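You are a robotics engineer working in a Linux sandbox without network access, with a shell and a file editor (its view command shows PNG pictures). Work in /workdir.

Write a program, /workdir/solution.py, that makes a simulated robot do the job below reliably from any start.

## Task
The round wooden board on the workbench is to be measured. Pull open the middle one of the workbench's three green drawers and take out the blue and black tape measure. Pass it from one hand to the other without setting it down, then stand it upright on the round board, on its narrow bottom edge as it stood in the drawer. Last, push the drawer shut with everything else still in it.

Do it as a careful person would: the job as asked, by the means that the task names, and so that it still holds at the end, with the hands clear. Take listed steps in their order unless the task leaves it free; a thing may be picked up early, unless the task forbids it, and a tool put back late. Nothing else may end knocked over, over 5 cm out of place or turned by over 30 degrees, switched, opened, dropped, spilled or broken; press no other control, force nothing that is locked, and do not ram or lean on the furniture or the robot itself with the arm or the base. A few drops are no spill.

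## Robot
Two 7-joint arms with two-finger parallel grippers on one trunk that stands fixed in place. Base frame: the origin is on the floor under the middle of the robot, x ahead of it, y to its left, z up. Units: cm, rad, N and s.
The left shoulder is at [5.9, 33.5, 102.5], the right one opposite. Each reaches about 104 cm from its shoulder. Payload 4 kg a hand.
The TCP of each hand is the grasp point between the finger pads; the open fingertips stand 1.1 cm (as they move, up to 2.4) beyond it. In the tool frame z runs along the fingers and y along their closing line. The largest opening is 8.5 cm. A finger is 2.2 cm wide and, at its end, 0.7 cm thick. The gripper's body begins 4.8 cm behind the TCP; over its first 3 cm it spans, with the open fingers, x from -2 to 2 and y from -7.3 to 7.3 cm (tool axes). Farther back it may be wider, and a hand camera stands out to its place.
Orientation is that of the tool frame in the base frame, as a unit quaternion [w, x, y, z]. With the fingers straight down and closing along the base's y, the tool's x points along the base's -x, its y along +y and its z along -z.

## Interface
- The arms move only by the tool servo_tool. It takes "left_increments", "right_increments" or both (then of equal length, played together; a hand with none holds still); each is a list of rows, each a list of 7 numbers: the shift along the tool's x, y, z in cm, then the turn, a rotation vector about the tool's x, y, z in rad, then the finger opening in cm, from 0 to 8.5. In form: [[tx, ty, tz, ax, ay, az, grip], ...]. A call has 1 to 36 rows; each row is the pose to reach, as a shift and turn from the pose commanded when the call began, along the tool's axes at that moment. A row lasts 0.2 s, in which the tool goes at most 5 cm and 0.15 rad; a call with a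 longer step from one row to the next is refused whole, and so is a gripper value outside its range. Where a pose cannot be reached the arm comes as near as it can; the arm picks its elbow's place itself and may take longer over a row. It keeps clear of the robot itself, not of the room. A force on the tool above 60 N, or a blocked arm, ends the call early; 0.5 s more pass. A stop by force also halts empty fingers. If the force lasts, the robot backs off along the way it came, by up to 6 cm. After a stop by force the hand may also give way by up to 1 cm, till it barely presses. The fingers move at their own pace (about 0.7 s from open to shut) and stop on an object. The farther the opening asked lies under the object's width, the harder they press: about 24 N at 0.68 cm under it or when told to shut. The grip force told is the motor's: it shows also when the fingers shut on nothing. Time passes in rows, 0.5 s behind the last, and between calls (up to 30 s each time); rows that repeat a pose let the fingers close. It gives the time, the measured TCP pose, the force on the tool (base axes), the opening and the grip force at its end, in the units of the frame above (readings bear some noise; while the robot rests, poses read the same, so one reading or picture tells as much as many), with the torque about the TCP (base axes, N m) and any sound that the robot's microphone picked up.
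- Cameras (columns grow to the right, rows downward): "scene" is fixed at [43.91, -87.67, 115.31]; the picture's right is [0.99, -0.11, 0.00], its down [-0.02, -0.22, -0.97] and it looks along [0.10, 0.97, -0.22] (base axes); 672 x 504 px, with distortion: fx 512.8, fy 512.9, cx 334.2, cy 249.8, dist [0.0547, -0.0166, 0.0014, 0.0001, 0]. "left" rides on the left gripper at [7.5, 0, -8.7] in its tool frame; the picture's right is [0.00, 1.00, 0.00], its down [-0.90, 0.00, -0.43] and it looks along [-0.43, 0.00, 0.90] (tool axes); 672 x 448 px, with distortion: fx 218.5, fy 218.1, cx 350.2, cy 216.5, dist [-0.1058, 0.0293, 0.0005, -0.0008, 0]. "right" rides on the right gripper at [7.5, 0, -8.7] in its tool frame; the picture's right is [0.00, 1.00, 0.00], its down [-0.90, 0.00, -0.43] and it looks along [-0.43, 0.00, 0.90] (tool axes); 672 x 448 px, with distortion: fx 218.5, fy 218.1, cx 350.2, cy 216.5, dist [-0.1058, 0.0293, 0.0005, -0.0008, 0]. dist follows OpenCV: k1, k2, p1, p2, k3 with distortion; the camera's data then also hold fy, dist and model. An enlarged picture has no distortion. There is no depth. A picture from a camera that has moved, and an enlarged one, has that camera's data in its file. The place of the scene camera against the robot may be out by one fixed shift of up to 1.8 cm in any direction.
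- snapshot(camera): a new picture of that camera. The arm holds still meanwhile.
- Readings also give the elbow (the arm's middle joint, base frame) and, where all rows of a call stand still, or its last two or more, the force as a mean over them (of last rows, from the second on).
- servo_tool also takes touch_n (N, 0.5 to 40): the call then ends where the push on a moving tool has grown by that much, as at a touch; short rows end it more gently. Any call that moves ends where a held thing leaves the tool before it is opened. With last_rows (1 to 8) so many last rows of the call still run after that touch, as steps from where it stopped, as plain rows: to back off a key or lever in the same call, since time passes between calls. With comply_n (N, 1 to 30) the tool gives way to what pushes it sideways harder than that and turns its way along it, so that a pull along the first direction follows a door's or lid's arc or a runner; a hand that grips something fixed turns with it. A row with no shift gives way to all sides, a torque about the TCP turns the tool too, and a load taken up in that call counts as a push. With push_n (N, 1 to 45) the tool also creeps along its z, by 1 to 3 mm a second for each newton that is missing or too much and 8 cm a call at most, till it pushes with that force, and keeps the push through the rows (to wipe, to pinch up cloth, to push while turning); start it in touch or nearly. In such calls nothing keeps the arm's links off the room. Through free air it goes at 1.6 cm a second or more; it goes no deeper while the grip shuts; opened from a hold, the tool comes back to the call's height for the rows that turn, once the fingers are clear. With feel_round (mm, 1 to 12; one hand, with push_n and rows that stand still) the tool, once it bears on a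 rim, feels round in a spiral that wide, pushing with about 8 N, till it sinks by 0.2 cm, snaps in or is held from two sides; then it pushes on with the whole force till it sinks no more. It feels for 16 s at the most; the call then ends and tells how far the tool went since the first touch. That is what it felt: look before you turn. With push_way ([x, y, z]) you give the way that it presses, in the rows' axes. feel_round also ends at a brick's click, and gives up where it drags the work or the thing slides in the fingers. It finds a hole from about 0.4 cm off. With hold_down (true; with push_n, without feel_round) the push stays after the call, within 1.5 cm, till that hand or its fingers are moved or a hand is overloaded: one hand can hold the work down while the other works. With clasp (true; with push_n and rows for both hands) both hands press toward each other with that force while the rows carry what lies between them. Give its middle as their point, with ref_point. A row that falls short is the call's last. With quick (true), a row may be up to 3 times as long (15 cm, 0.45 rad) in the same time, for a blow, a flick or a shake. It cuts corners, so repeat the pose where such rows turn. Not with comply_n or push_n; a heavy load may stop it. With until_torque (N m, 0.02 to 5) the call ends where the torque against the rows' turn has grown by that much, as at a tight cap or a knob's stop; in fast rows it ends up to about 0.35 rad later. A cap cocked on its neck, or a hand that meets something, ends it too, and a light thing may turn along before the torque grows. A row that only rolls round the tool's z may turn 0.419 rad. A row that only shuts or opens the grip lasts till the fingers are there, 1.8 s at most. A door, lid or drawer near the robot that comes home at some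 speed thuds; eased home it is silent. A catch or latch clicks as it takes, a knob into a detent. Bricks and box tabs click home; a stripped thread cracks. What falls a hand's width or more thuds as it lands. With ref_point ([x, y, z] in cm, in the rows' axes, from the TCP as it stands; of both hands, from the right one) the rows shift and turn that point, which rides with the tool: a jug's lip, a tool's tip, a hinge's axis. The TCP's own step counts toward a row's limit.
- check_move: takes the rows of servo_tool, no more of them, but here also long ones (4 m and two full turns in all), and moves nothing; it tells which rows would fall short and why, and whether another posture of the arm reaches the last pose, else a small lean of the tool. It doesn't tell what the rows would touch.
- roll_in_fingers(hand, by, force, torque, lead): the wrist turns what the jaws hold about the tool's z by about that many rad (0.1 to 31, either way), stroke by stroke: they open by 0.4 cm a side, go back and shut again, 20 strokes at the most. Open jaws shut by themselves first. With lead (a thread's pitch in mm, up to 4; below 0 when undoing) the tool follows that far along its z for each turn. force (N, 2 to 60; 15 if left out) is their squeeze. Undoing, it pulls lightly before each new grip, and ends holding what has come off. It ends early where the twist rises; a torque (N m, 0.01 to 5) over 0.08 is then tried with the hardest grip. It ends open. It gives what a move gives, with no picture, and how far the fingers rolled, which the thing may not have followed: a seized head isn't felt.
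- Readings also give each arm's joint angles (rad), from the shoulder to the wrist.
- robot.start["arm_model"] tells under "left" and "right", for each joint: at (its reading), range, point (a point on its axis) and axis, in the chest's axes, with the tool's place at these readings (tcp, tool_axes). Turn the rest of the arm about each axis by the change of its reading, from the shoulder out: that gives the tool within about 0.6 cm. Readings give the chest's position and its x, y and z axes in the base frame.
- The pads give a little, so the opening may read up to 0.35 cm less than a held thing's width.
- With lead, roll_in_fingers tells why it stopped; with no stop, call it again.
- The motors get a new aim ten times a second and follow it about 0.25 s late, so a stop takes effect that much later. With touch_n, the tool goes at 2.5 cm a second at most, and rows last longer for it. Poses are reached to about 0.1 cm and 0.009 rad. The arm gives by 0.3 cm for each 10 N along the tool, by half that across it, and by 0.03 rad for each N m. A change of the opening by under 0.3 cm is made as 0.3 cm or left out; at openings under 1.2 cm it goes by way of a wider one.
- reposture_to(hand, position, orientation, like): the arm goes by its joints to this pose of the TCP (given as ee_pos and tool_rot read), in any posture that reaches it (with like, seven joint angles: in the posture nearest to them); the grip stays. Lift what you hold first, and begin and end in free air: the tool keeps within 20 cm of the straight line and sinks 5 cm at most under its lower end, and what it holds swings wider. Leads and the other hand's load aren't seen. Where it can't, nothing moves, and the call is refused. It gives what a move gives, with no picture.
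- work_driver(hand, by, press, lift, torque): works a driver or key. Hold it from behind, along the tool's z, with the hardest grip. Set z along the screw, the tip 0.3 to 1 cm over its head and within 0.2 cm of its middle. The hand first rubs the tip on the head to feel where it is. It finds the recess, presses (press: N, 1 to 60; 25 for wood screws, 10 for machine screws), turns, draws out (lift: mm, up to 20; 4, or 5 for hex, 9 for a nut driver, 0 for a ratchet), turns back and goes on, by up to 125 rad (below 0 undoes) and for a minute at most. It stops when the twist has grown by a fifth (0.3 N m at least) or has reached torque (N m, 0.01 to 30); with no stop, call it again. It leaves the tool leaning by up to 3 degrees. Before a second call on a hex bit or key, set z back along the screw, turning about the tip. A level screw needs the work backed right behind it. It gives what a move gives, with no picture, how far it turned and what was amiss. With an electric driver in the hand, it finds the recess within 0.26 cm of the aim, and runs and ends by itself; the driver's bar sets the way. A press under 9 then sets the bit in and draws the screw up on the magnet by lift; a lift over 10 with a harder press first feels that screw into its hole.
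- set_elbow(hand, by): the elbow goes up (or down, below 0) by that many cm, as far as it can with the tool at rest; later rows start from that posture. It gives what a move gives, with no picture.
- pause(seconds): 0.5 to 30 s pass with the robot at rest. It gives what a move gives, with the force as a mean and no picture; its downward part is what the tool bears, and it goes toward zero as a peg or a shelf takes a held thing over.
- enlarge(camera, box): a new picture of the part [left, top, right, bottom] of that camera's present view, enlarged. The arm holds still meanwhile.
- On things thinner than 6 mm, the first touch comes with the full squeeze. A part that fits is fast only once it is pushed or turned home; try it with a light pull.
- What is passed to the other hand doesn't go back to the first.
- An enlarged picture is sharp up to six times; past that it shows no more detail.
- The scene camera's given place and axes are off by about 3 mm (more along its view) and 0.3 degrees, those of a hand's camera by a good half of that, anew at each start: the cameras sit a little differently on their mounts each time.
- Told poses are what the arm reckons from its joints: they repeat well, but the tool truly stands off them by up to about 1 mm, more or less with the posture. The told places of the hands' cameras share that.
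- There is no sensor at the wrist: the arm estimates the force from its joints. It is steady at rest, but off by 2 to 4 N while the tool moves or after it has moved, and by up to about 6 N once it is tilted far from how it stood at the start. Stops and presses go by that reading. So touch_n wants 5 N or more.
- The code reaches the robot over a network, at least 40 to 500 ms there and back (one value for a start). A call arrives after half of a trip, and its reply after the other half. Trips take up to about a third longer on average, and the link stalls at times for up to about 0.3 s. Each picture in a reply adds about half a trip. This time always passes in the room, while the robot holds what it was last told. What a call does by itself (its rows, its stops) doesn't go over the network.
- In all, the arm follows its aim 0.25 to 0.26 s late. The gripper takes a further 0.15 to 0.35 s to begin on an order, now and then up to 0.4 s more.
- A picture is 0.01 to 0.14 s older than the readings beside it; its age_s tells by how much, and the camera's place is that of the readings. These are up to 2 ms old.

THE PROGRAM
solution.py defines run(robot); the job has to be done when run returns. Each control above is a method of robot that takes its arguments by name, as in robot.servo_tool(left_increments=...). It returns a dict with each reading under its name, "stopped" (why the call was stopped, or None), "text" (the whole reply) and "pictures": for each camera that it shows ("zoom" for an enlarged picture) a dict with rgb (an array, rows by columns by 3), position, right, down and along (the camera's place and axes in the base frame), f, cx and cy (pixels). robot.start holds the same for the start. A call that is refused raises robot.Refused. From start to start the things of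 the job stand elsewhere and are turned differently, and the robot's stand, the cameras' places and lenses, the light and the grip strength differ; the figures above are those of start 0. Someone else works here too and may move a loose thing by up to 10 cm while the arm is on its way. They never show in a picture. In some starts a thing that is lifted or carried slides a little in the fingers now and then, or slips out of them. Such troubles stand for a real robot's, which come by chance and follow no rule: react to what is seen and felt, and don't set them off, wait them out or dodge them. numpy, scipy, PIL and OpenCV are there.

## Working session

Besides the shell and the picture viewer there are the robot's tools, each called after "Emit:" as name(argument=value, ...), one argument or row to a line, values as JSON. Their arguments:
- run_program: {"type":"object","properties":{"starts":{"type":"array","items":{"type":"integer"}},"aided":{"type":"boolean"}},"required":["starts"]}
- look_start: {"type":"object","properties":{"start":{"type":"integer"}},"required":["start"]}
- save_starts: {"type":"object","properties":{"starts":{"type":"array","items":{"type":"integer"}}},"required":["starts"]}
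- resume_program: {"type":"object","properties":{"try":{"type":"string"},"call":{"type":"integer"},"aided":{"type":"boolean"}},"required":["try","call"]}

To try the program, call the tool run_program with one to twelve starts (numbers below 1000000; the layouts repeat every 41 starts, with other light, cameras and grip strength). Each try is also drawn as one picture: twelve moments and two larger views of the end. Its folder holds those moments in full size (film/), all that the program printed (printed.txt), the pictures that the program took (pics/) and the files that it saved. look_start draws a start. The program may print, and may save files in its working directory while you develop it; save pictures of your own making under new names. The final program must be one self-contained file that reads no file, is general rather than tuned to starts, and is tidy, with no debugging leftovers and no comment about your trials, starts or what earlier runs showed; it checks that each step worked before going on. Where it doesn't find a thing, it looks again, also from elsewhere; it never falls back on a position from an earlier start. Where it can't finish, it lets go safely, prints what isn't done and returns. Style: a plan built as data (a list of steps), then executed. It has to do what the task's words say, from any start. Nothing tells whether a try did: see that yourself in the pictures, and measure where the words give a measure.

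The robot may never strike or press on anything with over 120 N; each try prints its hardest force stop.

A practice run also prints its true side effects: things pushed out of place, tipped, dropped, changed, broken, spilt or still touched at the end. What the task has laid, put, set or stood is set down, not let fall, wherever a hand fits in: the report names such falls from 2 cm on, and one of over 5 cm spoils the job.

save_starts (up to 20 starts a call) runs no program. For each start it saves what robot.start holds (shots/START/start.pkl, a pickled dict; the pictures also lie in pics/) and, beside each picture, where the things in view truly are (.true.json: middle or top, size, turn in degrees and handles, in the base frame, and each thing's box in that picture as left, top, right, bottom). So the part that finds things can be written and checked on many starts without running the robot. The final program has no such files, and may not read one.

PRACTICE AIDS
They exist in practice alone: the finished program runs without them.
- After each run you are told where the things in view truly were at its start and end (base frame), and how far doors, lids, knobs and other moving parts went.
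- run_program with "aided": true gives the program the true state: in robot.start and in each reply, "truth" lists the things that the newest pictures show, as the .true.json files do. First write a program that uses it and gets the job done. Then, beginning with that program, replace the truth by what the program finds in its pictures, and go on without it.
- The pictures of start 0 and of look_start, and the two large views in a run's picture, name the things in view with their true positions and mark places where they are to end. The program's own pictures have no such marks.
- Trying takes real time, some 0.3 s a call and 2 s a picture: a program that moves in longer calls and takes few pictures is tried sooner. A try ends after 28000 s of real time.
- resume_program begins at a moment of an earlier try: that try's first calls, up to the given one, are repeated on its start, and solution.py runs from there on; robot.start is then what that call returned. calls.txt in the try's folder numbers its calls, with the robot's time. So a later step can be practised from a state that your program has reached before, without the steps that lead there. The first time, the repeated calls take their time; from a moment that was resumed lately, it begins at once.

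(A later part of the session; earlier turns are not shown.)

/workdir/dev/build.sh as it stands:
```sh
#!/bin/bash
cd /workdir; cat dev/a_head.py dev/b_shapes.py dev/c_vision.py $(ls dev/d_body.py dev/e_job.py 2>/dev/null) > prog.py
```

```bash
cd /workdir; sed -n 431,840p dev/e_job.py
```

```text
            body.move(hand, lifted)
            raise Moved("the tape measure is not where it was seen")
        grasp = min(grasps, key=lambda grasp: grasp.flaw + 8 * gap(grasp.entry, planned)[1])
        body.orders[hand] = grasp.opening
        body.move(hand, grasp.hover, CAREFUL)
        body.move(hand, pose((grasp.hover + grasp.entry)[:3, 3] / 2, grasp.entry[:3, :3]), CAREFUL)
        tape, self.tape = self.tape, None
        if body.probe(hand, grasp.entry, 0.3, touch_n=8) > 0.5 or abs(body.grip(hand, 0) - grasp.width) > 0.6:
            self.back_out(hand, grasp, lifted)
            raise Failed("the fingers missed the tape measure")
        self.hold, self.way_back = centred(inv(grasp.entry) @ tape), {hand: (grasp, lifted)}
        return grasp, lifted, detail

    def back_out(self, hand, grasp, lifted):
        self.body.grip(hand, grasp.opening)
        self.body.move(hand, grasp.hover, CAREFUL)
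        self.body.move(hand, lifted)

    def put_back(self, hand, grasp, lifted):
        """Return the tape measure to where a hand picked it up."""
        self.carry(hand, lifted)
        self.carry(hand, grasp.hover, CAREFUL)
        self.body.probe(hand, grasp.entry, 0.25, touch_n=8)
        self.back_out(hand, grasp, lifted)

    def pick_up(self, hand, find_grasps, goals):
        """Lift the tape measure with a grip that suits one of the (cost, pose) goals; gives that goal's pose."""
        def ways_on(grasp, lifted):
            hold = centred(inv(grasp.entry) @ self.tape)
            lifted = raised(lifted, climb_needed - (lifted - grasp.entry)[2, 3])
            best = sorted(goals, key=lambda pair: pair[0] + min(self.body.comfort(hand, holding(pair[1], hold)), 20))
            for (cost, goal), spin in product(best[:7], (0,) if grasp.width == TAPE_WIDTH else (0, 110, -110)):
                spun = pose(lifted[:3, 3], (turn(Z, spin) @ lifted)[:3, :3])
                end = holding(goal, hold)
                poses = [raised(grasp.entry, min(climb_needed, HOVER)), lifted, spun, end, backed(end, 9)]
                yield cost + abs(spin) / 200, poses, (lifted, spun, goal)

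        climb_needed = CARRY_HEIGHT - self.tape[2, 3]
        grasp, _, turns = self.grip_tape(hand, find_grasps, ways_on)
        self.carry(hand, raised(grasp.entry, min(climb_needed, HOVER)), CAREFUL)
        for T in turns[:2]:
            if np.any(gap(self.body.pose(hand), T) > (0.7, 0.1)):
                self.carry(hand, T)
        return turns[2]

    def make_room(self, hand):
        """Slide the standing tape measure off the drawer's walls where a finger has no room; tells whether it did."""
        body = self.body
        x, y, z = carry(inv(self.drawer), self.tape[:3, 3])
        way = np.clip((x, y), (10, -11), (np.inf, 11)) - (x, y)
        flaw = min((grasp.flaw for grasp in self.face_grasps(GIVING_TILTS)), default=np.inf)
        if z > PANEL_TOP or np.linalg.norm(way) < 0.8 or flaw + self.tries[hand] < 3:
            return False
        shift = pose(self.drawer[:3, :2] @ way)
        try:
            grasp, lifted, _ = self.grip_tape(hand, lambda: sliding_grasps(self.tape, shift, self.walls()),
                                              lambda grasp, _: [(0, [shift @ grasp.entry, shift @ grasp.hover], None)])
        except Blocked:
            return False
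        body.probe(hand, shift @ grasp.entry, 0.2, touch_n=12)
        self.tape = body.pose(hand) @ self.hold
        body.grip(hand, WIDE_OPEN)
        body.move(hand, backed(body.pose(hand), 12), CAREFUL)
        self.see_tape(body.look(hand), self.tape[:3, 3])
        body.move(hand, lifted)
        return True

    def nudge(self, hand):
        """With the fingertips, slide a lying tape measure into the open and turn an edge of it toward this hand."""
        body, place = self.body, self.tape[:3, 3]
        _, y, z = carry(inv(self.drawer), place)
        if z < PANEL_TOP:
            target, facing = carry(self.drawer, (13.7, np.clip(y, -6.5, 6.5), z)), self.drawer[:3, 0]
        else:
            on_board = level_distance(place, self.board) < BOARD_RADIUS - 2
            target = self.board if on_board else self.free_spots(place)[0]
            facing = unit(body.arms[hand].shoulder - target)
            target = target + 4 * on_board * facing
        spin = (heading_of(facing) - heading_of(self.tape[:3, 2]) + 45) % 90 - 45
        over = max(CARRY_HEIGHT - z, HOVER)
        options = [Option(hand, cost, [raised(poses[0], over), *poses, raised(poses[-1], over)], opening)
                   for cost, poses, opening in nudges(place, target, spin, self.walls())]
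        _, _, (_, first, *way, _), body.orders[hand] = body.begin(options)
        body.move(hand, raised(first, 2.5), CAREFUL)
        self.tape = None
        if body.probe(hand, raised(first, -1.5), 0.12, touch_n=6) > 0.3:
            for goal in way:
                body.probe(hand, raised(goal, (body.pose(hand) - goal)[2, 3]), CAREFUL, push_n=10,
                           push_way=(-body.pose(hand)[2, :3]).tolist())
        body.probe(hand, raised(body.pose(hand), over), CARRYING)
        self.find_tape([hand], target)

    def lay_afresh(self, hand):
        """Lay a lying tape measure on the bare bench with its top more toward this hand, which can then stand it up."""
        body, place, goals = self.body, self.tape[:3, 3], []
        shoulder = body.arms[hand].shoulder
        for spot, aside in product(self.free_spots(place)[:4], range(-120, 121, 40)):
            facing = heading_of(shoulder - spot) + aside
            goal = flat(*spot[:2], facing + 90, CARRY_HEIGHT) @ turn(X, 90) @ turn(Z, 180 * (self.tape[2, 1] < 0))
            goals.append((abs(aside) / 12 + level_distance(spot, shoulder) / 5, goal))
        try:
            self.put_at(hand, self.pick_up(hand, lambda: self.edge_grasps(LAYING_STYLES), goals))
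        except Blocked:
            self.nudge(hand)

    def put_at(self, hand, over):
        self.carry(hand, holding(over, self.hold))
        self.set_down(hand, over)

    def carry(self, hand, goal, pace=CARRYING):
        """Move a hand that has the tape measure, and make sure that it keeps it."""
        for _ in range(3):
            arrived = self.body.probe(hand, goal, pace) < 1.2 and not self.body.readings["stopped"]
            if not (arrived and self.body.opening(hand) > TAPE_WIDTH - 0.6 or self.holds(hand)):
                raise Failed(f"the tape measure slipped from the {hand} hand")
            if arrived:
                return
        raise Failed(f"the {hand} hand did not get through with the tape measure")

    def bring(self, hand, spot, short_by=0):
        """Carry the tape measure upright to over a spot, or so far short of it and facing it; gives its pose there."""
        grip = squared(inv(self.hold))
        options = [Option(hand, level_distance(carry(over, short_by * X), spot) / 10, [over @ grip, stand @ grip], over)
                   for over, stand in self.ways_to(hand, self.body.pose(hand) @ self.hold, spot, short_by)]
        over = self.body.choose(options, straight=True)[0].option.detail
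        self.carry(hand, over @ grip)
        return over

    def set_down(self, hand, over):
        """Set the tape measure straight at a pose aloft, lower it till it is borne, let go and look at it."""
        body = self.body
        start = holding(over, self.hold)
        start[2, 3] = body.pose(hand)[2, 3]
        self.carry(hand, start, CAREFUL)
        left = body.probe(hand, raised(start, -8), 0.12, touch_n=6)
        if left > 7:  # The force reading may jump as the arm sets off.
            left = body.probe(hand, raised(start, -8), 0.12, touch_n=6)
        if not self.holds(hand) or left < 0.3:
            body.probe(hand, start, CAREFUL)
            raise Failed("the tape measure did not come to rest where it should")
        body.grip(hand, min(body.opening(hand) + 2.8, WIDE_OPEN))
        body.probe(hand, backed(body.pose(hand), 6), CAREFUL)
        body.orders[hand] = WIDE_OPEN
        body.probe(hand, raised(backed(body.pose(hand), 6), 6), FREE)
        view = body.look(hand)
        self.see_board(view, 0.4)
        if not self.see_tape(view, over[:3, 3]):
            self.find_tape([hand], over[:3, 3])

    # ------------------------------------------------------------ the tape measure's way to the board

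    def meetings(self):
        """The best poses of the tape measure for the pass, low over the bench, each with its cost for the taker."""
        body, side = self.body, 1 if self.giver == "left" else -1
        give, take = face_grip(1, 2.6, 10), face_grip(-2.1, -0.6, -66)
        places = []
        for y, heading, lean in product(range(-48, 49, 12), (15, 40, 65, 90), (0, 22, 44)):
            point = carry(self.bench, (10, y, CARRY_HEIGHT))
            place = pose(point) @ turn(Z, side * heading) @ turn(X, -side * lean)
            cost = body.comfort(self.giver, place @ give) + lean / 60 + (90 - heading) / 60
            if np.isfinite(cost) and level_distance(point, self.board) > OFF_BOARD:
                cost += (level_distance(point, self.tape[:3, 3]) + level_distance(point, self.board)) / 50
                places.append((cost + body.comfort(self.taker, place @ take), place))
        places, stands = cheapest(places, 14), self.standing_poses(self.taker, self.board)[1:5]
        options = [Option(self.taker, cost, [backed(place @ take, 13), place @ take, aloft(stand) @ take], index)
                   for index, (cost, place) in enumerate(places) for stand in stands]
        costs = {route.option.detail: route.cost for route in body.routes(self.taker, options, shared=0)[::-1]}
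        return cheapest([(cost, places[index][1]) for index, cost in costs.items()], 6)

    def choose_hands(self):
        """The giver is near the tape measure and not often blocked; the taker reaches the board."""
        def distance(hand, point):
            return level_distance(point, self.body.arms[hand].shoulder)

        self.giver = min(HANDS, key=lambda hand: (distance(OTHER[hand], self.board) > REACH, self.tries[hand] + max(
            distance(hand, self.tape[:3, 3]) / 72, distance(OTHER[hand], self.board) / 97)))
        self.taker = OTHER[self.giver]

    def last_place(self, hand):
        """Where the tape measure was last had or seen."""
        return None if hand is None or self.hold is None else self.body.pose(hand)[:3, 3]

    def spare_stands(self, hand, near, asides):
        """Poses for the tape measure upright on the bare bench, each with a cost for its distance from a point."""
        return [(level_distance(spot, near) / 30, stand)
                for spot in self.free_spots(near)[:4] for stand in self.standing_poses(hand, spot, asides)]

    def put_aside(self, hand):
        """Stand what a hand has on the bare bench or, if that is out of reach, back where it came from."""
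        body, tool = self.body, self.body.pose(hand)
        self.carry(hand, raised(tool, max(0, CARRY_HEIGHT - (tool @ self.hold)[2, 3])))
        body.make_way(OTHER[hand], [tool[:3, 3]])
        options = []
        for cost, stand in self.spare_stands(hand, tool[:3, 3], range(-180, 180, 30)):
            grip = holding(stand, self.hold)
            options.append(Option(hand, cost, [holding(aloft(stand), self.hold), grip, backed(grip, 12)], aloft(stand)))
        if hand in self.way_back and not body.routes(hand, options, straight=True):
            self.put_back(hand, *self.way_back[hand])
        else:
            self.put_at(hand, body.choose(options, straight=True)[0].option.detail)

    def stand_afresh(self, hand, next_hand):
        """Stand a fallen tape measure on the bare bench, so that the next hand can take it by its faces."""
        grips = [raised(turn(Z, about) @ face_grip(1, 2.6, tilt), HOVER) for about in (90, -90) for tilt in (15, 45)]
        goals = [(cost + min(self.body.comfort(next_hand, stand @ grip) for grip in grips), aloft(stand))
                 for cost, stand in self.spare_stands(hand, self.tape[:3, 3], range(-90, 91, 30))]
        self.put_at(hand, self.pick_up(hand, self.edge_grasps, goals))

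    def tip_over(self, hand):
        """Lean a tape measure that stands on a wrong edge down onto the bare bench, from where it can be stood up."""
        goals = [(cost, aloft(stand) @ turn(X, lean)) for lean in (40, -40)
                 for cost, stand in self.spare_stands(hand, self.tape[:3, 3], range(-90, 91, 30))]
        self.put_at(hand, self.pick_up(hand, lambda: self.face_grasps(TIPPING_TILTS), goals))

    def nearer_hand(self):
        """The hand that is better placed for the edges of the tape measure."""
        def effort(hand):
            strain = min([20, *(self.body.comfort(hand, grasp.hover) for grasp in self.edge_grasps())])
            return strain + level_distance(self.tape[:3, 3], self.body.arms[hand].shoulder) / 10

        return min(HANDS, key=effort)

    def take_tape(self):
        body, trouble = self.body, Failed("the tape measure could not be gripped")
        for _ in range(7):
            if self.holds(self.giver):
                self.put_aside(self.giver)
            if self.tape is None:
                if self.giver:
                    body.make_way(self.taker, [body.pose(self.giver)[:3, 3]])
                try:
                    self.find_tape([self.giver] if self.giver else HANDS, self.last_place(self.giver))
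                finally:
                    self.open_wider()
                continue
            self.choose_hands()
            giver, on_bench = self.giver, self.tape[2, 3] > BENCH_TOP
            fallen = self.lies() or on_bench and self.tries[giver] % 2
            if fallen or self.rolled:
                self.giver = self.nearer_hand()
                self.taker = OTHER[self.giver]
            try:
                body.make_way(self.taker, [self.tape[:3, 3], carry(self.bench, (10, 0, 0))])
                if fallen:
                    self.stand_afresh(self.giver, giver)
                    self.tries[giver] = 0
                elif self.make_room(self.giver):
                    continue
                elif self.rolled:
                    self.tip_over(self.giver)
                else:
                    tilts = REACHING_TILTS if on_bench else GIVING_TILTS
                    self.meeting = self.pick_up(giver, lambda: self.face_grasps(tilts), self.meetings())
                    return
            except Blocked as blocked:
                self.tries[giver] += 1
                trouble = blocked
                if self.lies():
                    self.lay_afresh(self.giver)
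            except Moved:
                continue
        raise trouble

    def pass_tape(self):
        body = self.body
        if not self.holds(self.taker):
            if not self.holds(self.giver):
                self.take_tape()
            self.meet()
        body.grip(self.giver, TAPE_WIDTH + 1.6)
        passed = body.opening(self.taker) > TAPE_WIDTH - 0.6
        body.probe(self.giver, backed(body.pose(self.giver), 9), CARRYING)
        if not passed:
            raise Failed("the second hand did not keep the tape measure")

    def second_grip(self):
        """The taker's grip on the tape measure as the giver has it; without room for one the giver starts afresh."""
        grip = side_grip(squared(inv(self.hold)))
        if grip is None:
            self.put_aside(self.giver)
            raise Failed("there was no room for the second hand on the tape measure")
        return grip

    def meet(self):
        """Hold the tape measure out and close the second hand on it."""
        body, giver, taker = self.body, self.giver, self.taker
        self.carry(giver, holding(self.meeting, self.hold))
        grip = self.second_grip()
        body.orders[taker] = WIDE_OPEN
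        body.begin([Option(taker, 0, [backed(self.meeting @ grip, 13), self.meeting @ grip, short @ grip, stand @ grip])
                    for short, stand in self.ways_to(taker, self.meeting, self.board, OFF_BOARD)], shared=2)
        for _ in range(2):
            if np.all(self.see_hold(giver, [body.look(taker), body.look(giver)]) < (0.8, 0.15)):
                break
            self.carry(giver, holding(self.meeting, self.hold), CAREFUL)
        if not self.holds(giver):
            raise Failed(f"the tape measure slipped from the {giver} hand")
        tape = body.pose(giver) @ self.hold
        take = tape @ inv(squaring(inv(self.hold))) @ self.second_grip()
        body.orders[taker] = 6.0
        body.move(taker, backed(take, 6), CARRYING)
        if body.probe(taker, take, 0.4, touch_n=8) > 0.6 or abs(body.grip(taker, 0) - TAPE_WIDTH) > 0.5:
            body.grip(taker, 6.0)
            body.probe(taker, backed(take, 13), CARRYING)
            raise Failed("the second hand missed the tape measure")
        self.hold = inv(body.pose(taker)) @ tape

    def on_board(self):
        return not (self.lies() or self.rolled) and level_distance(self.tape[:3, 3], self.board) < BOARD_RADIUS - 4

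    def stand_tape(self):
        body, hand = self.body, self.taker
        body.make_way(self.giver, [self.board, body.pose(hand)[:3, 3]])
        for _ in range(7):
            if self.holds(hand):
                self.set_down(hand, self.aim_at_board())
            if self.tape is None:
                self.find_tape([hand], self.last_place(hand))
            if self.on_board():
                return
            try:
                if self.rolled:
                    self.tip_over(hand)
                elif self.lies():
                    self.stand_afresh(hand, hand)
                else:
                    self.pick_up(hand, lambda: self.face_grasps(STANDING_TILTS) + self.edge_grasps(),
                                 [(0, aloft(stand)) for stand in self.standing_poses(hand, self.board)])
            except Moved:
                continue
            except Blocked:
                if not self.lies():
                    raise
                self.lay_afresh(hand)
        raise Failed("the tape measure does not stand on the board")

    def aim_at_board(self):
        """Bring the tape measure over the middle of the board as it lies now; gives the pose to set it down from.

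        One that has slid so far down in the fingers that it might catch the rim stays short of the board.
        """
        body, hand = self.body, self.taker
        over = self.bring(hand, self.board, OFF_BOARD)
        view, tool = body.look(hand), body.pose(hand)
        hold = fit_held([view], tool, self.hold)
        if (tool @ hold)[2, 3] < CARRY_HEIGHT - 1.2 and self.regrips < 2:
            self.hold, self.regrips = hold, self.regrips + 1
            return over
        if not self.see_board(view, 0.15):
            with suppress(Failed):
                self.find_board([self.giver])
            body.make_way(self.giver, [self.board, tool[:3, 3]])
        for _ in range(2):
            over = self.bring(hand, self.board)
            view = body.look(hand)
            self.see_board(view, 0.04)
            if level_distance(self.board, over[:3, 3]) < 2.5:
                break
        self.see_hold(hand, [view])
        return over

    def clear_hands(self):
        for hand in HANDS:
            self.body.make_way(hand, [self.board, self.drawer[:3, 3]])

    def let_go(self):
        """Put down whatever is still held."""
        for hand in HANDS:
            if self.holds(hand):
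                if self.holds(OTHER[hand]):
                    self.body.grip(hand, TAPE_WIDTH + 1.6)
                    self.body.probe(hand, backed(self.body.pose(hand), 9), CARRYING)
                else:
                    self.put_aside(hand)


PLAN = [
    ("find the workbench", Job.find_bench),
    ("find the round board", Job.find_board),
    ("pull the middle drawer open", Job.open_drawer),
    ("open it as far as is needed", Job.open_wider),
    ("take the tape measure out", Job.take_tape),
    ("pass it to the other hand", Job.pass_tape),
    ("stand it on the round board", Job.stand_tape),
    ("move the hands away", Job.clear_hands),
    ("push the drawer shut", Job.shut_drawer),
    ("clear the hands", Job.clear_hands),
]
ATTEMPTS = 6


def run(robot):
    job = Job(robot)
    for number, (name, step) in enumerate(PLAN):
        job.body.least_margin = MARGIN
        for _ in range(ATTEMPTS):
            try:
                step(job)
                break
            except (Failed, robot.Refused) as trouble:
                print(f"{name}: {trouble}")
                if isinstance(trouble, Blocked):
                    job.body.least_margin /= 3
        else:
            with suppress(Failed, robot.Refused):
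                job.let_go()
            print("Not done:", "; ".join(name for name, _ in PLAN[number:]))
            return
    print("Done.")
```

```bash
cd /workdir; python3 - <<'E'
import ast,re
src=open('prog.py').read()
t=ast.parse(src)
names=set()
for n in ast.walk(t):
    if isinstance(n,(ast.FunctionDef,ast.ClassDef)): names.add(n.name)
for n in t.body:
    if isinstance(n,ast.Assign):
        for tg in n.targets:
            for m in ast.walk(tg):
                if isinstance(m,ast.Name): names.add(m.id)
    if isinstance(n,(ast.Import,ast.ImportFrom)):
        for a in n.names: names.add(a.asname or a.name)
for n in sorted(names):
    if len(re.findall(r'\b'+n+r'\b',src))<2: print('unused',n)
print([l for l in src.splitlines() if 'open(' in l or 'truth' in l])
E
bash dev/build.sh; cp prog.py solution.py; cp -r dev dev_bak5 2>/dev/null; rm -rf dev_bak5; mkdir -p dev/bak5; cp dev/[a-e]_*.py dev/bak5/; md5sum solution.py; tail -5 solution.py; python3 -c "print([4100+k for k in (16,17,18,19,20,21,23,24,25,27,30,31)])"
```

```text
[]
09b70de6598e747f7753d6ed72b28cf3  solution.py
            with suppress(Failed, robot.Refused):
                job.let_go()
            print("Not done:", "; ".join(name for name, _ in PLAN[number:]))
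            return
    print("Done.")
[4116, 4117, 4118, 4119, 4120, 4121, 4123, 4124, 4125, 4127, 4130, 4131]
```

Emit:
run_program(
  starts=[4116,4117,4118,4119,4120,4121,4123,4124,4125,4127,4130,4131],
)

```text
start 4116: the program ran to its end; ended at 167 s after 62 calls; force stops 0; side effects: none; picture: runs/033_start4116/film.png
truly, at the start (base frame, cm): 
truly, at the end (base frame, cm): measuring drawer middle [71.9, 13.0, 71.5], slid to -0.0 (shut 0.0, open 32.0); tape measure middle [93.5, -2.3, 90.3], turned -160.0 degrees; cherry cheese board middle [93.5, -2.5, 86.0], turned 90.0 degrees; tool rest middle [55.4, 93.4, 103.6], turned to -0.0 degrees (shut -30.0, open 10.0); rest clamp lever middle [58.3, 87.2, 95.0], turned to 0.0 degrees (shut 0.0, open 70.0); hand brush middle [81.5, -33.9, 88.9], turned 92.0 degrees
truly, parts that move: measuring drawer slides from 0 (shut) to 320 (open) mm: 223.7 at the start, -0 to 223.7 on the way, -0 at the end; abrasives drawer slides from 0 (shut) to 320 (open) mm: 0 at the start, 0 to 0 on the way, 0 at the end; finishes cupboard door turns from 0 (shut) to 105 (open) degrees: 0 at the start, 0 to 0 on the way, 0 at the end; lathe parts drawer slides from 0 (shut) to 320 (open) mm: 0 at the start, 0 to 0 on the way, 0 at the end; tool rest turns from -30 (shut) to 10 (open) degrees: -0 at the start, -0 to -0 on the way, -0 at the end; rest clamp lever turns from 0 (shut) to 70 (open) degrees: 0 at the start, 0 to 0 on the way, 0 at the end
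Done.

start 4117: the program ran to its end; ended at 195 s after 78 calls; force stops 0; side effects: none; picture: runs/033_start4117/film.png
truly, at the start (base frame, cm): measuring drawer middle [86.9, 8.0, 71.5], slid to 0.0 (shut 0.0, open 32.0); cherry cheese board middle [89.5, -2.6, 86.0], turned -99.0 degrees
truly, at the end (base frame, cm): measuring drawer middle [86.9, 8.0, 71.5], slid to -0.0 (shut 0.0, open 32.0); tape measure middle [90.1, -2.2, 90.3], turned -174.0 degrees; cherry cheese board middle [89.5, -2.6, 86.0], turned -99.0 degrees; red-capped centre marker middle [40.5, 90.2, 107.2], turned 0.0 degrees; hook magnet middle [44.0, 91.6, 107.7], turned 0.0 degrees; belt door middle [26.8, 92.4, 103.0], turned to 0.0 degrees (shut 0.0, open 85.0); steel drift pin middle [39.2, 88.5, 93.2], turned 0.0 degrees; hex key middle [43.5, 90.6, 97.4], turned 0.0 degrees; belt tension lever middle [11.5, 84.1, 96.8], turned to -0.0 degrees (shut 0.0, open 22.0); start button middle [28.0, 95.1, 118.8], slid to -0.0 (shut 0.0, open 0.4); stop button middle [23.0, 95.1, 118.8], slid to -0.0 (shut 0.0, open 0.4); round magnet middle [45.0, 91.8, 88.4], turned 0.0 degrees; direction switch middle [15.0, 95.3, 118.8], turned to 0.0 degrees (shut 0.0, open 90.0)
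truly, parts that move: measuring drawer slides from 0 (shut) to 320 (open) mm: 0 at the start, 0 to 296.3 on the way, -0 at the end; lathe parts drawer slides from 0 (shut) to 320 (open) mm: 0 at the start, 0 to 0 on the way, 0 at the end; belt door turns from 0 (shut) to 85 (open) degrees: 0 at the start, 0 to 0 on the way, 0 at the end; speed dial turns from 0 (shut) to 270 (open) degrees: 54 at the start, 54 to 54 on the way, 54 at the end; belt tension lever turns from 0 (shut) to 22 (open) degrees: -0 at the start, -0 to -0 on the way, -0 at the end; start button slides from 0 (shut) to 4 (open) mm: -0 at the start, -0 to -0 on the way, -0 at the end; stop button slides from 0 (shut) to 4 (open) mm: -0 at the start, -0 to -0 on the way, -0 at the end; direction switch turns from 0 (shut) to 90 (open) degrees: 0 at the start, 0 to 0 on the way, 0 at the end
take the tape measure out: the tape measure slipped from the left hand
Done.

start 4118: the program ran to its end; ended at 180 s after 65 calls; force stops 0; side effects: none; picture: runs/033_start4118/film.png
truly, at the start (base frame, cm): measuring drawer middle [71.9, -2.0, 71.5], slid to 0.0 (shut 0.0, open 32.0); cherry cheese board middle [93.5, -17.5, 86.0], turned 90.0 degrees; hand brush middle [81.5, -48.9, 88.9], turned 92.0 degrees
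truly, at the end (base frame, cm): measuring drawer middle [71.9, -2.0, 71.5], slid to -0.0 (shut 0.0, open 32.0); tape measure middle [93.3, -17.3, 90.3], turned -155.0 degrees; cherry cheese board middle [93.5, -17.5, 86.0], turned 90.0 degrees
truly, parts that move: measuring drawer slides from 0 (shut) to 320 (open) mm: 0 at the start, 0 to 225.7 on the way, -0 at the end; abrasives drawer slides from 0 (shut) to 320 (open) mm: 0 at the start, 0 to 0 on the way, 0 at the end; calliper leg turns from 0 (shut) to 70 (open) degrees: 0 at the start, 0 to 0 on the way, 0 at the end; finishes cupboard door turns from 0 (shut) to 105 (open) degrees: 0 at the start, 0 to 0 on the way, 0 at the end; lathe parts drawer slides from 0 (shut) to 320 (open) mm: 0 at the start, 0 to 0 on the way, 0 at the end
Done.

start 4119: the program ran to its end; ended at 171 s after 65 calls; force stops 0; side effects: none; picture: runs/033_start4119/film.png
truly, at the start (base frame, cm): measuring drawer middle [81.9, 13.0, 71.5], slid to 0.0 (shut 0.0, open 32.0); cherry cheese board middle [86.1, -6.7, 86.0], turned 79.0 degrees
truly, at the end (base frame, cm): measuring drawer middle [81.9, 13.0, 71.5], slid to -0.0 (shut 0.0, open 32.0); tape measure middle [86.7, -6.8, 90.3], turned -162.0 degrees; cherry cheese board middle [86.1, -6.7, 86.0], turned 79.0 degrees; red-capped centre marker middle [35.5, 95.2, 107.2], turned 0.0 degrees; hook magnet middle [39.0, 96.6, 107.7], turned 0.0 degrees; hex key middle [38.5, 95.6, 97.4], turned 0.0 degrees; steel drift pin middle [34.2, 93.4, 93.2], turned 0.0 degrees; round magnet middle [38.5, 97.1, 98.1], turned 0.0 degrees; round magnet middle [40.0, 96.8, 88.4], turned 0.0 degrees
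truly, parts that move: measuring drawer slides from 0 (shut) to 320 (open) mm: 0 at the start, 0 to 296.7 on the way, -0 at the end; lathe parts drawer slides from 0 (shut) to 320 (open) mm: 0 at the start, 0 to 0 on the way, 0 at the end; lathe spindle turns from 0 (shut) to 360 (open) degrees: -0 at the start, -0 to -0 on the way, -0 at the end; calliper leg turns from 0 (shut) to 70 (open) degrees: 0 at the start, 0 to 0 on the way, 0 at the end
Done.

start 4120: the program ran to its end; ended at 168 s after 66 calls; force stops 0; side effects: none; picture: runs/033_start4120/film.png
truly, at the start (base frame, cm): measuring drawer middle [76.9, 3.0, 71.5], slid to 0.0 (shut 0.0, open 32.0); cherry cheese board middle [77.6, -13.2, 86.0], turned 60.0 degrees; hand brush middle [86.5, -43.9, 88.9], turned 92.0 degrees; lathe parts drawer middle [76.9, -34.2, 71.5], slid to 0.0 (shut 0.0, open 32.0)
truly, at the end (base frame, cm): measuring drawer middle [76.9, 3.0, 71.5], slid to 0.0 (shut 0.0, open 32.0); tape measure middle [77.3, -13.0, 90.3], turned 16.0 degrees; cherry cheese board middle [77.6, -13.2, 86.0], turned 60.0 degrees
truly, parts that move: measuring drawer slides from 0 (shut) to 320 (open) mm: 0 at the start, 0 to 275.8 on the way, 0 at the end; lathe parts drawer slides from 0 (shut) to 320 (open) mm: 0 at the start, 0 to 0 on the way, 0 at the end; tool rest turns from -30 (shut) to 10 (open) degrees: -0 at the start, -0 to -0 on the way, -0 at the end; rest clamp lever turns from 0 (shut) to 70 (open) degrees: 0 at the start, 0 to 0 on the way, 0 at the end; base clamp lever turns from 0 (shut) to 60 (open) degrees: 0 at the start, 0 to 0 on the way, 0 at the end; calliper leg turns from 0 (shut) to 70 (open) degrees: 0 at the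 start, 0 to 0 on the way, 0 at the end; abrasives drawer slides from 0 (shut) to 320 (open) mm: 0 at the start, 0 to 0 on the way, 0 at the end
Done.

start 4121: the program ran to its end; ended at 177 s after 66 calls; force stops 0; side effects: none; picture: runs/033_start4121/film.png
truly, at the start (base frame, cm): measuring drawer middle [71.9, 3.0, 71.5], slid to 0.0 (shut 0.0, open 32.0); cherry cheese board middle [75.0, -12.1, 86.0], turned -67.0 degrees; hand brush middle [81.5, -43.9, 88.9], turned 92.0 degrees; lathe parts drawer middle [71.9, -34.2, 71.5], slid to 0.0 (shut 0.0, open 32.0)
truly, at the end (base frame, cm): measuring drawer middle [71.9, 3.0, 71.5], slid to 0.0 (shut 0.0, open 32.0); tape measure middle [74.9, -11.9, 90.3], turned 17.0 degrees; cherry cheese board middle [75.0, -12.1, 86.0], turned -67.0 degrees; hand brush middle [81.5, -43.9, 88.9], turned 92.0 degrees
truly, parts that move: measuring drawer slides from 0 (shut) to 320 (open) mm: 0 at the start, 0 to 224.8 on the way, 0 at the end; lathe parts drawer slides from 0 (shut) to 320 (open) mm: 0 at the start, 0 to 0 on the way, 0 at the end; rest clamp lever turns from 0 (shut) to 70 (open) degrees: 0 at the start, 0 to 0 on the way, 0 at the end; base clamp lever turns from 0 (shut) to 60 (open) degrees: 0 at the start, 0 to 0 on the way, 0 at the end; abrasives drawer slides from 0 (shut) to 320 (open) mm: 0 at the start, 0 to 0 on the way, 0 at the end; finishes cupboard door turns from 0 (shut) to 105 (open) degrees: 0 at the start, 0 to 0 on the way, 0 at the end
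Done.

start 4123: the program ran to its end; ended at 174 s after 65 calls; force stops 0; side effects: none; picture: runs/033_start4123/film.png
truly, at the start (base frame, cm): measuring drawer middle [76.9, 13.0, 71.5], slid to 0.0 (shut 0.0, open 32.0); cherry cheese board middle [85.7, -0.2, 86.0], turned 76.0 degrees
truly, at the end (base frame, cm): measuring drawer middle [76.9, 13.0, 71.5], slid to -0.0 (shut 0.0, open 32.0); tape measure middle [85.7, 0.0, 90.3], turned 38.0 degrees; cherry cheese board middle [85.7, -0.2, 86.0], turned 76.0 degrees; red-capped centre marker middle [30.5, 95.2, 107.2], turned 0.0 degrees; hook magnet middle [34.0, 96.6, 107.7], turned 0.0 degrees; belt door middle [16.8, 97.4, 103.0], turned to 0.0 degrees (shut 0.0, open 85.0); steel drift pin middle [29.2, 93.4, 93.2], turned 0.0 degrees; hex key middle [33.5, 95.6, 97.4], turned 0.0 degrees; belt tension lever middle [1.5, 89.1, 96.8], turned to -0.0 degrees (shut 0.0, open 22.0); start button middle [18.0, 100.1, 118.8], slid to -0.0 (shut 0.0, open 0.4); stop button middle [13.0, 100.1, 118.8], slid to -0.0 (shut 0.0, open 0.4); direction switch middle [5.0, 100.3, 118.8], turned to 0.0 degrees (shut 0.0, open 90.0); lathe spindle middle [15.1, 110.0, 108.0], turned to -0.0 degrees (shut 0.0, open 360.0); tool rest middle [60.4, 93.4, 103.6], turned to -0.0 degrees (shut -30.0, open 10.0)
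truly, parts that move: measuring drawer slides from 0 (shut) to 320 (open) mm: 0 at the start, 0 to 275.8 on the way, -0 at the end; lathe parts drawer slides from 0 (shut) to 320 (open) mm: 0 at the start, 0 to 0 on the way, 0 at the end; belt door turns from 0 (shut) to 85 (open) degrees: 0 at the start, 0 to 0 on the way, 0 at the end; speed dial turns from 0 (shut) to 270 (open) degrees: 54 at the start, 54 to 54 on the way, 54 at the end; belt tension lever turns from 0 (shut) to 22 (open) degrees: -0 at the start, -0 to -0 on the way, -0 at the end; start button slides from 0 (shut) to 4 (open) mm: -0 at the start, -0 to -0 on the way, -0 at the end; stop button slides from 0 (shut) to 4 (open) mm: -0 at the start, -0 to -0 on the way, -0 at the end; lathe spindle turns from 0 (shut) to 360 (open) degrees: -0 at the start, -0 to -0 on the way, -0 at the end
Done.

start 4124: the program ran to its end; ended at 170 s after 64 calls; force stops 0; side effects: none; picture: runs/033_start4124/film.png
truly, at the start (base frame, cm): measuring drawer middle [76.9, 8.0, 71.5], slid to 0.0 (shut 0.0, open 32.0); cherry cheese board middle [86.0, -2.4, 86.0], turned -2.0 degrees
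truly, at the end (base frame, cm): measuring drawer middle [76.9, 8.0, 71.5], slid to 0.0 (shut 0.0, open 32.0); tape measure middle [86.1, -2.5, 90.3], turned -144.0 degrees; cherry cheese board middle [86.0, -2.4, 86.0], turned -2.0 degrees; red-capped centre marker middle [30.5, 90.2, 107.2], turned 0.0 degrees; hex key middle [33.5, 90.6, 97.4], turned 0.0 degrees; steel drift pin middle [29.2, 88.4, 93.2], turned 0.0 degrees; speed dial middle [26.0, 93.6, 117.5], turned to 54.0 degrees (shut 0.0, open 270.0); belt door middle [16.8, 92.4, 103.0], turned to 0.0 degrees (shut 0.0, open 85.0); tool rest middle [60.4, 88.3, 103.6], turned to -0.0 degrees (shut -30.0, open 10.0); round magnet middle [35.0, 91.8, 88.4], turned 0.0 degrees; rest clamp lever middle [63.3, 82.2, 95.0], turned to 0.0 degrees (shut 0.0, open 70.0); start button middle [18.0, 95.1, 118.8], slid to -0.0 (shut 0.0, open 0.4); stop button middle [13.0, 95.1, 118.8], slid to -0.0 (shut 0.0, open 0.4)
truly, parts that move: measuring drawer slides from 0 (shut) to 320 (open) mm: 0 at the start, 0 to 274.8 on the way, 0 at the end; speed dial turns from 0 (shut) to 270 (open) degrees: 54 at the start, 54 to 54 on the way, 54 at the end; belt door turns from 0 (shut) to 85 (open) degrees: 0 at the start, 0 to 0 on the way, 0 at the end; tool rest turns from -30 (shut) to 10 (open) degrees: -0 at the start, -0 to -0 on the way, -0 at the end; rest clamp lever turns from 0 (shut) to 70 (open) degrees: 0 at the start, 0 to 0 on the way, 0 at the end; start button slides from 0 (shut) to 4 (open) mm: -0 at the start, -0 to -0 on the way, -0 at the end; calliper leg turns from 0 (shut) to 70 (open) degrees: 0 at the start, 0 to 0 on the way, 0 at the end; abrasives drawer slides from 0 (shut) to 320 (open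) mm: 0 at the start, 0 to 0 on the way, 0 at the end
Done.

start 4125: the program ran to its end; ended at 165 s after 63 calls; force stops 0; side effects: none; picture: runs/033_start4125/film.png
truly, at the start (base frame, cm): measuring drawer middle [76.9, 8.0, 71.5], slid to 0.0 (shut 0.0, open 32.0); cherry cheese board middle [89.9, -6.6, 86.0], turned -151.0 degrees
truly, at the end (base frame, cm): measuring drawer middle [76.9, 8.0, 71.5], slid to -0.0 (shut 0.0, open 32.0); tape measure middle [89.9, -6.0, 90.3], turned -147.0 degrees; cherry cheese board middle [89.9, -6.6, 86.0], turned -151.0 degrees
truly, parts that move: measuring drawer slides from 0 (shut) to 320 (open) mm: 0 at the start, 0 to 276.5 on the way, -0 at the end; lathe parts drawer slides from 0 (shut) to 320 (open) mm: 0 at the start, 0 to 0 on the way, 0 at the end; calliper leg turns from 0 (shut) to 70 (open) degrees: 0 at the start, 0 to 0 on the way, 0 at the end; abrasives drawer slides from 0 (shut) to 320 (open) mm: 0 at the start, 0 to 0 on the way, 0 at the end; finishes cupboard door turns from 0 (shut) to 105 (open) degrees: 0 at the start, 0 to 0 on the way, 0 at the end
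Done.

start 4127: the program ran to its end; ended at 180 s after 68 calls; force stops 0; side effects: none; picture: runs/033_start4127/film.png
truly, at the start (base frame, cm): 
truly, at the end (base frame, cm): measuring drawer middle [71.9, 13.0, 71.5], slid to 0.0 (shut 0.0, open 32.0); tape measure middle [90.4, 1.8, 90.3], turned -21.0 degrees; cherry cheese board middle [91.2, 1.8, 86.0], turned -90.0 degrees; red-capped centre marker middle [25.5, 95.2, 107.2], turned 0.0 degrees; rest clamp lever middle [58.3, 87.2, 95.0], turned to 0.0 degrees (shut 0.0, open 70.0); hex key middle [28.5, 95.6, 97.4], turned 0.0 degrees; tool rest middle [55.4, 93.3, 103.6], turned to -0.0 degrees (shut -30.0, open 10.0); steel drift pin middle [24.2, 93.4, 93.2], turned 0.0 degrees; hand brush middle [81.5, -34.0, 88.9], turned 92.0 degrees; speed dial middle [21.0, 98.6, 117.5], turned to 54.0 degrees (shut 0.0, open 270.0)
truly, parts that move: measuring drawer slides from 0 (shut) to 320 (open) mm: 0 at the start, 0 to 224 on the way, 0 at the end; rest clamp lever turns from 0 (shut) to 70 (open) degrees: 0 at the start, 0 to 0 on the way, 0 at the end; tool rest turns from -30 (shut) to 10 (open) degrees: -0 at the start, -0 to -0 on the way, -0 at the end; speed dial turns from 0 (shut) to 270 (open) degrees: 54 at the start, 54 to 54 on the way, 54 at the end; belt door turns from 0 (shut) to 85 (open) degrees: 0 at the start, 0 to 0 on the way, 0 at the end; start button slides from 0 (shut) to 4 (open) mm: -0 at the start, -0 to -0 on the way, -0 at the end; stop button slides from 0 (shut) to 4 (open) mm: -0 at the start, -0 to -0 on the way, -0 at the end; calliper leg turns from 0 (shut) to 70 (open) degrees: 0 at the start, 0 to 0 on the way, 0 at the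 end
Done.

start 4130: the program ran to its end; ended at 165 s after 64 calls; force stops 0; side effects: none; picture: runs/033_start4130/film.png
truly, at the start (base frame, cm): measuring drawer middle [76.9, 8.0, 71.5], slid to 0.0 (shut 0.0, open 32.0); cherry cheese board middle [81.1, -3.1, 86.0], turned -179.0 degrees
truly, at the end (base frame, cm): measuring drawer middle [76.9, 8.0, 71.5], slid to 0.0 (shut 0.0, open 32.0); tape measure middle [81.8, -3.1, 90.3], turned -143.0 degrees; cherry cheese board middle [81.1, -3.1, 86.0], turned -179.0 degrees; red-capped centre marker middle [30.5, 90.2, 107.2], turned 0.0 degrees; hook magnet middle [34.0, 91.6, 107.7], turned 0.0 degrees; hex key middle [33.5, 90.6, 97.4], turned 0.0 degrees; steel drift pin middle [29.2, 88.4, 93.2], turned 0.0 degrees; speed dial middle [25.9, 93.6, 117.5], turned to 54.0 degrees (shut 0.0, open 270.0); belt door middle [16.8, 92.4, 103.0], turned to 0.0 degrees (shut 0.0, open 85.0); tool rest middle [60.4, 88.4, 103.6], turned to -0.0 degrees (shut -30.0, open 10.0); rest clamp lever middle [63.3, 82.2, 95.0], turned to 0.0 degrees (shut 0.0, open 70.0); round magnet middle [35.0, 91.8, 88.4], turned 0.0 degrees; start button middle [18.0, 95.1, 118.8], slid to -0.0 (shut 0.0, open 0.4); stop button middle [13.0, 95.1, 118.8], slid to -0.0 (shut 0.0, open 0.4)
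truly, parts that move: measuring drawer slides from 0 (shut) to 320 (open) mm: 0 at the start, 0 to 273.8 on the way, 0 at the end; speed dial turns from 0 (shut) to 270 (open) degrees: 54 at the start, 54 to 54 on the way, 54 at the end; belt door turns from 0 (shut) to 85 (open) degrees: 0 at the start, 0 to 0 on the way, 0 at the end; tool rest turns from -30 (shut) to 10 (open) degrees: -0 at the start, -0 to -0 on the way, -0 at the end; rest clamp lever turns from 0 (shut) to 70 (open) degrees: 0 at the start, 0 to 0 on the way, 0 at the end; start button slides from 0 (shut) to 4 (open) mm: -0 at the start, -0 to -0 on the way, -0 at the end; stop button slides from 0 (shut) to 4 (open) mm: -0 at the start, -0 to -0 on the way, -0 at the end; calliper leg turns from 0 (shut) to 70 (open) degrees: 0 at the start, 0 to 0 on the way, 0 at the end
Done.

start 4131: the program ran to its end; ended at 173 s after 67 calls; force stops 0; side effects: none; picture: runs/033_start4131/film.png
truly, at the start (base frame, cm): measuring drawer middle [71.9, 3.0, 71.5], slid to 0.0 (shut 0.0, open 32.0); cherry cheese board middle [88.5, -10.0, 86.0], turned -164.0 degrees; hand brush middle [81.5, -43.9, 88.9], turned 92.0 degrees; lathe parts drawer middle [71.9, -34.2, 71.5], slid to 0.0 (shut 0.0, open 32.0)
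truly, at the end (base frame, cm): measuring drawer middle [71.9, 3.0, 71.5], slid to 0.0 (shut 0.0, open 32.0); tape measure middle [88.5, -9.8, 90.3], turned 31.0 degrees; cherry cheese board middle [88.5, -10.0, 86.0], turned -164.0 degrees; rest clamp lever middle [58.3, 77.2, 95.0], turned to 0.0 degrees (shut 0.0, open 70.0); tool rest middle [55.4, 83.4, 103.6], turned to -0.0 degrees (shut -30.0, open 10.0); red-capped centre marker middle [25.5, 85.2, 107.2], turned 0.0 degrees; hook magnet middle [29.0, 86.6, 107.7], turned 0.0 degrees; hex key middle [28.5, 85.6, 97.4], turned 0.0 degrees; base clamp lever middle [57.8, 75.3, 80.6], turned to 0.0 degrees (shut 0.0, open 60.0); hand brush middle [81.5, -43.9, 88.9], turned 92.0 degrees
truly, parts that move: measuring drawer slides from 0 (shut) to 320 (open) mm: 0 at the start, 0 to 225 on the way, 0 at the end; lathe parts drawer slides from 0 (shut) to 320 (open) mm: 0 at the start, 0 to 0 on the way, 0 at the end; tool rest turns from -30 (shut) to 10 (open) degrees: -0 at the start, -0 to -0 on the way, -0 at the end; rest clamp lever turns from 0 (shut) to 70 (open) degrees: 0 at the start, 0 to 0 on the way, 0 at the end; speed dial turns from 0 (shut) to 270 (open) degrees: 54 at the start, 54 to 54 on the way, 54 at the end; belt door turns from 0 (shut) to 85 (open) degrees: 0 at the start, 0 to 0 on the way, 0 at the end; base clamp lever turns from 0 (shut) to 60 (open) degrees: 0 at the start, 0 to 0 on the way, 0 at the end; calliper leg turns from 0 (shut) to 70 (open) degrees: 0 at the start, 0 to 0 on the way, 0 at the end
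Done.
```

View /workdir/runs/033_start4116/film.png

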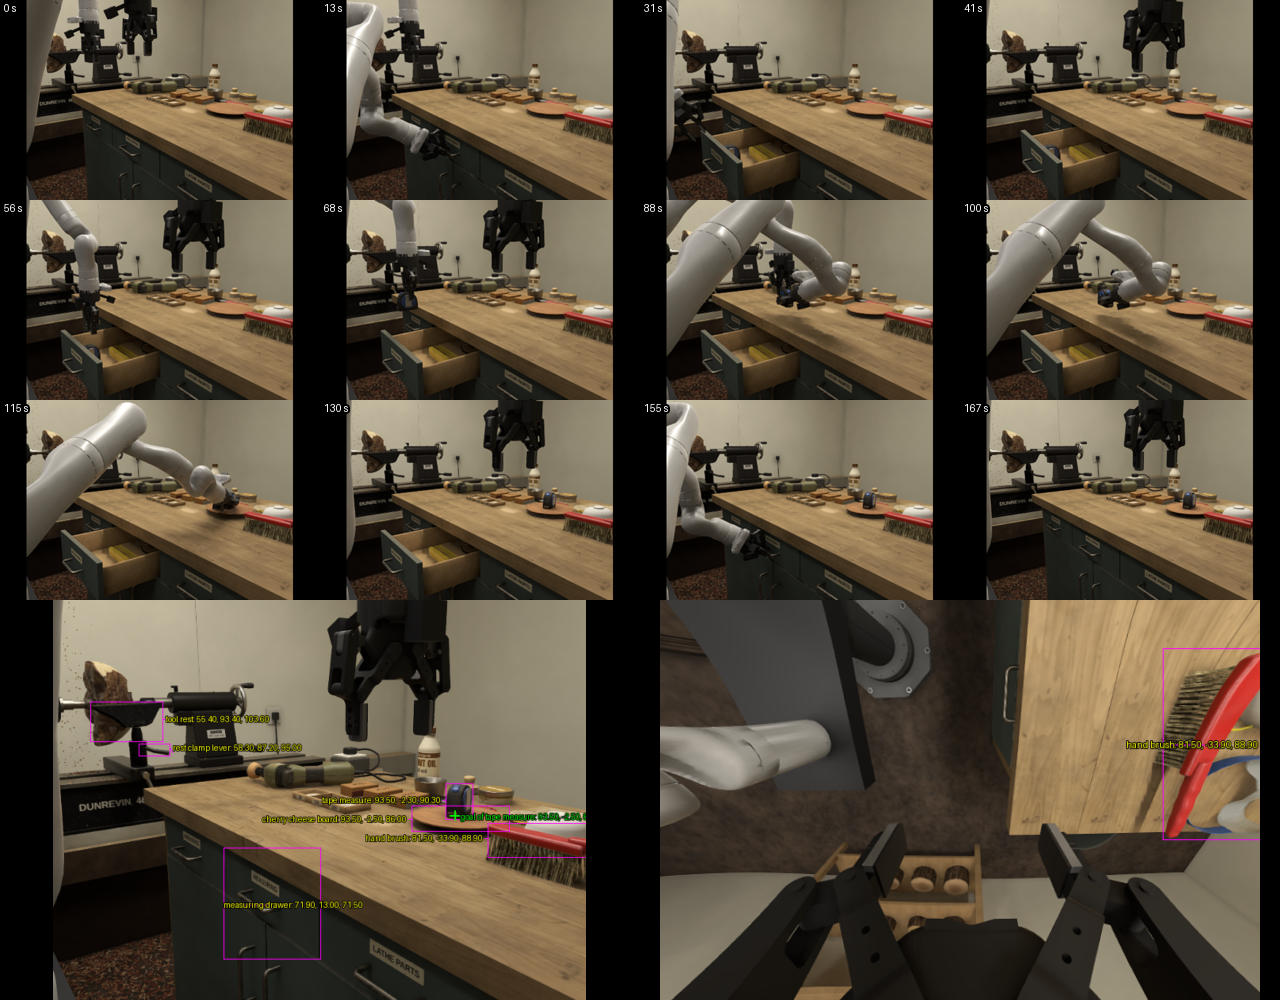

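View /workdir/runs/033_start4117/film.png

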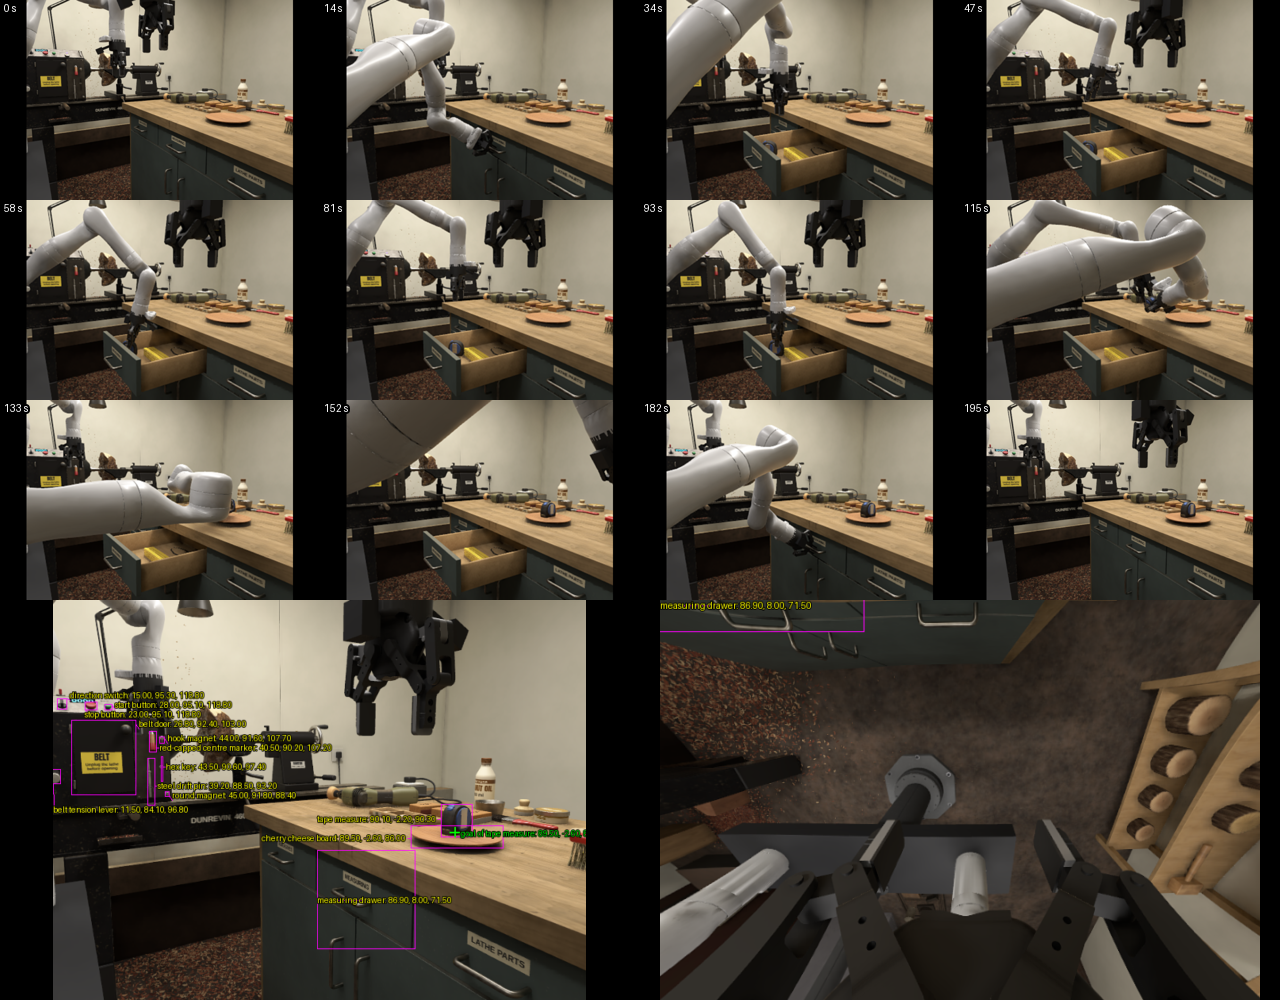

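```bash
cd /workdir; cut -c1-170 runs/033_start4117/calls.txt | sed -n 14,50p; ls runs/033_start4117 runs/033_start4117/pics; cut -c1-150 runs/033_start4116/calls.txt | sed -n 1,20p
```

```text
14 36.6 s servo_tool
15 36.7 s snapshot
16 41.2 s servo_tool
17 47.4 s servo_tool
18 48.7 s servo_tool
19 48.8 s snapshot
20 51.1 s servo_tool
21 52.9 s servo_tool
22 56.3 s servo_tool
23 58.2 s servo_tool
24 60.9 s servo_tool
25 62.3 s servo_tool
26 63.7 s servo_tool
27 65.1 s servo_tool
28 69.5 s servo_tool
29 71.9 s servo_tool
30 72.0 s snapshot
31 72.1 s enlarge
32 81.2 s servo_tool
33 82.5 s servo_tool
34 82.6 s snapshot
35 85.9 s servo_tool
36 87.5 s servo_tool
37 90.8 s servo_tool
38 92.8 s servo_tool
39 95.4 s servo_tool
40 97.6 s servo_tool
41 99.0 s servo_tool
42 103.7 s servo_tool
43 107.2 s servo_tool
44 107.3 s snapshot
45 107.4 s snapshot
46 109.8 s servo_tool
47 111.4 s servo_tool
48 115.0 s servo_tool
49 117.0 s servo_tool
50 118.9 s servo_tool
runs/033_start4117:
calls.txt
film
film.png
pics
printed.txt
solution.py

runs/033_start4117/pics:
000_left.json
000_left.png
000_right.json
000_right.png
000_scene.json
000_scene.png
002_right.json
002_right.png
020_right.json
020_right.png
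026_left.json
026_left.png
041_left.json
041_left.png
042_zoom.json
042_zoom.png
046_left.json
046_left.png
060_right.json
060_right.png
061_left.json
061_left.png
073_right.json
073_right.png
076_right.json
076_right.png
084_right.json
084_right.png
1 2.4 s servo_tool
2 2.6 s snapshot
3 6.7 s servo_tool
4 8.5 s servo_tool
5 11.2 s servo_tool
6 13.2 s servo_tool
7 15.5 s servo_tool
8 19.2 s servo_tool
9 21.9 s servo_tool
10 23.8 s servo_tool
11 25.0 s servo_tool
12 30.6 s servo_tool
13 34.2 s servo_tool
14 36.2 s servo_tool
15 36.4 s snapshot
16 41.4 s servo_tool
17 50.7 s servo_tool
18 52.3 s servo_tool
19 52.5 s snapshot
20 56.0 s servo_tool
```

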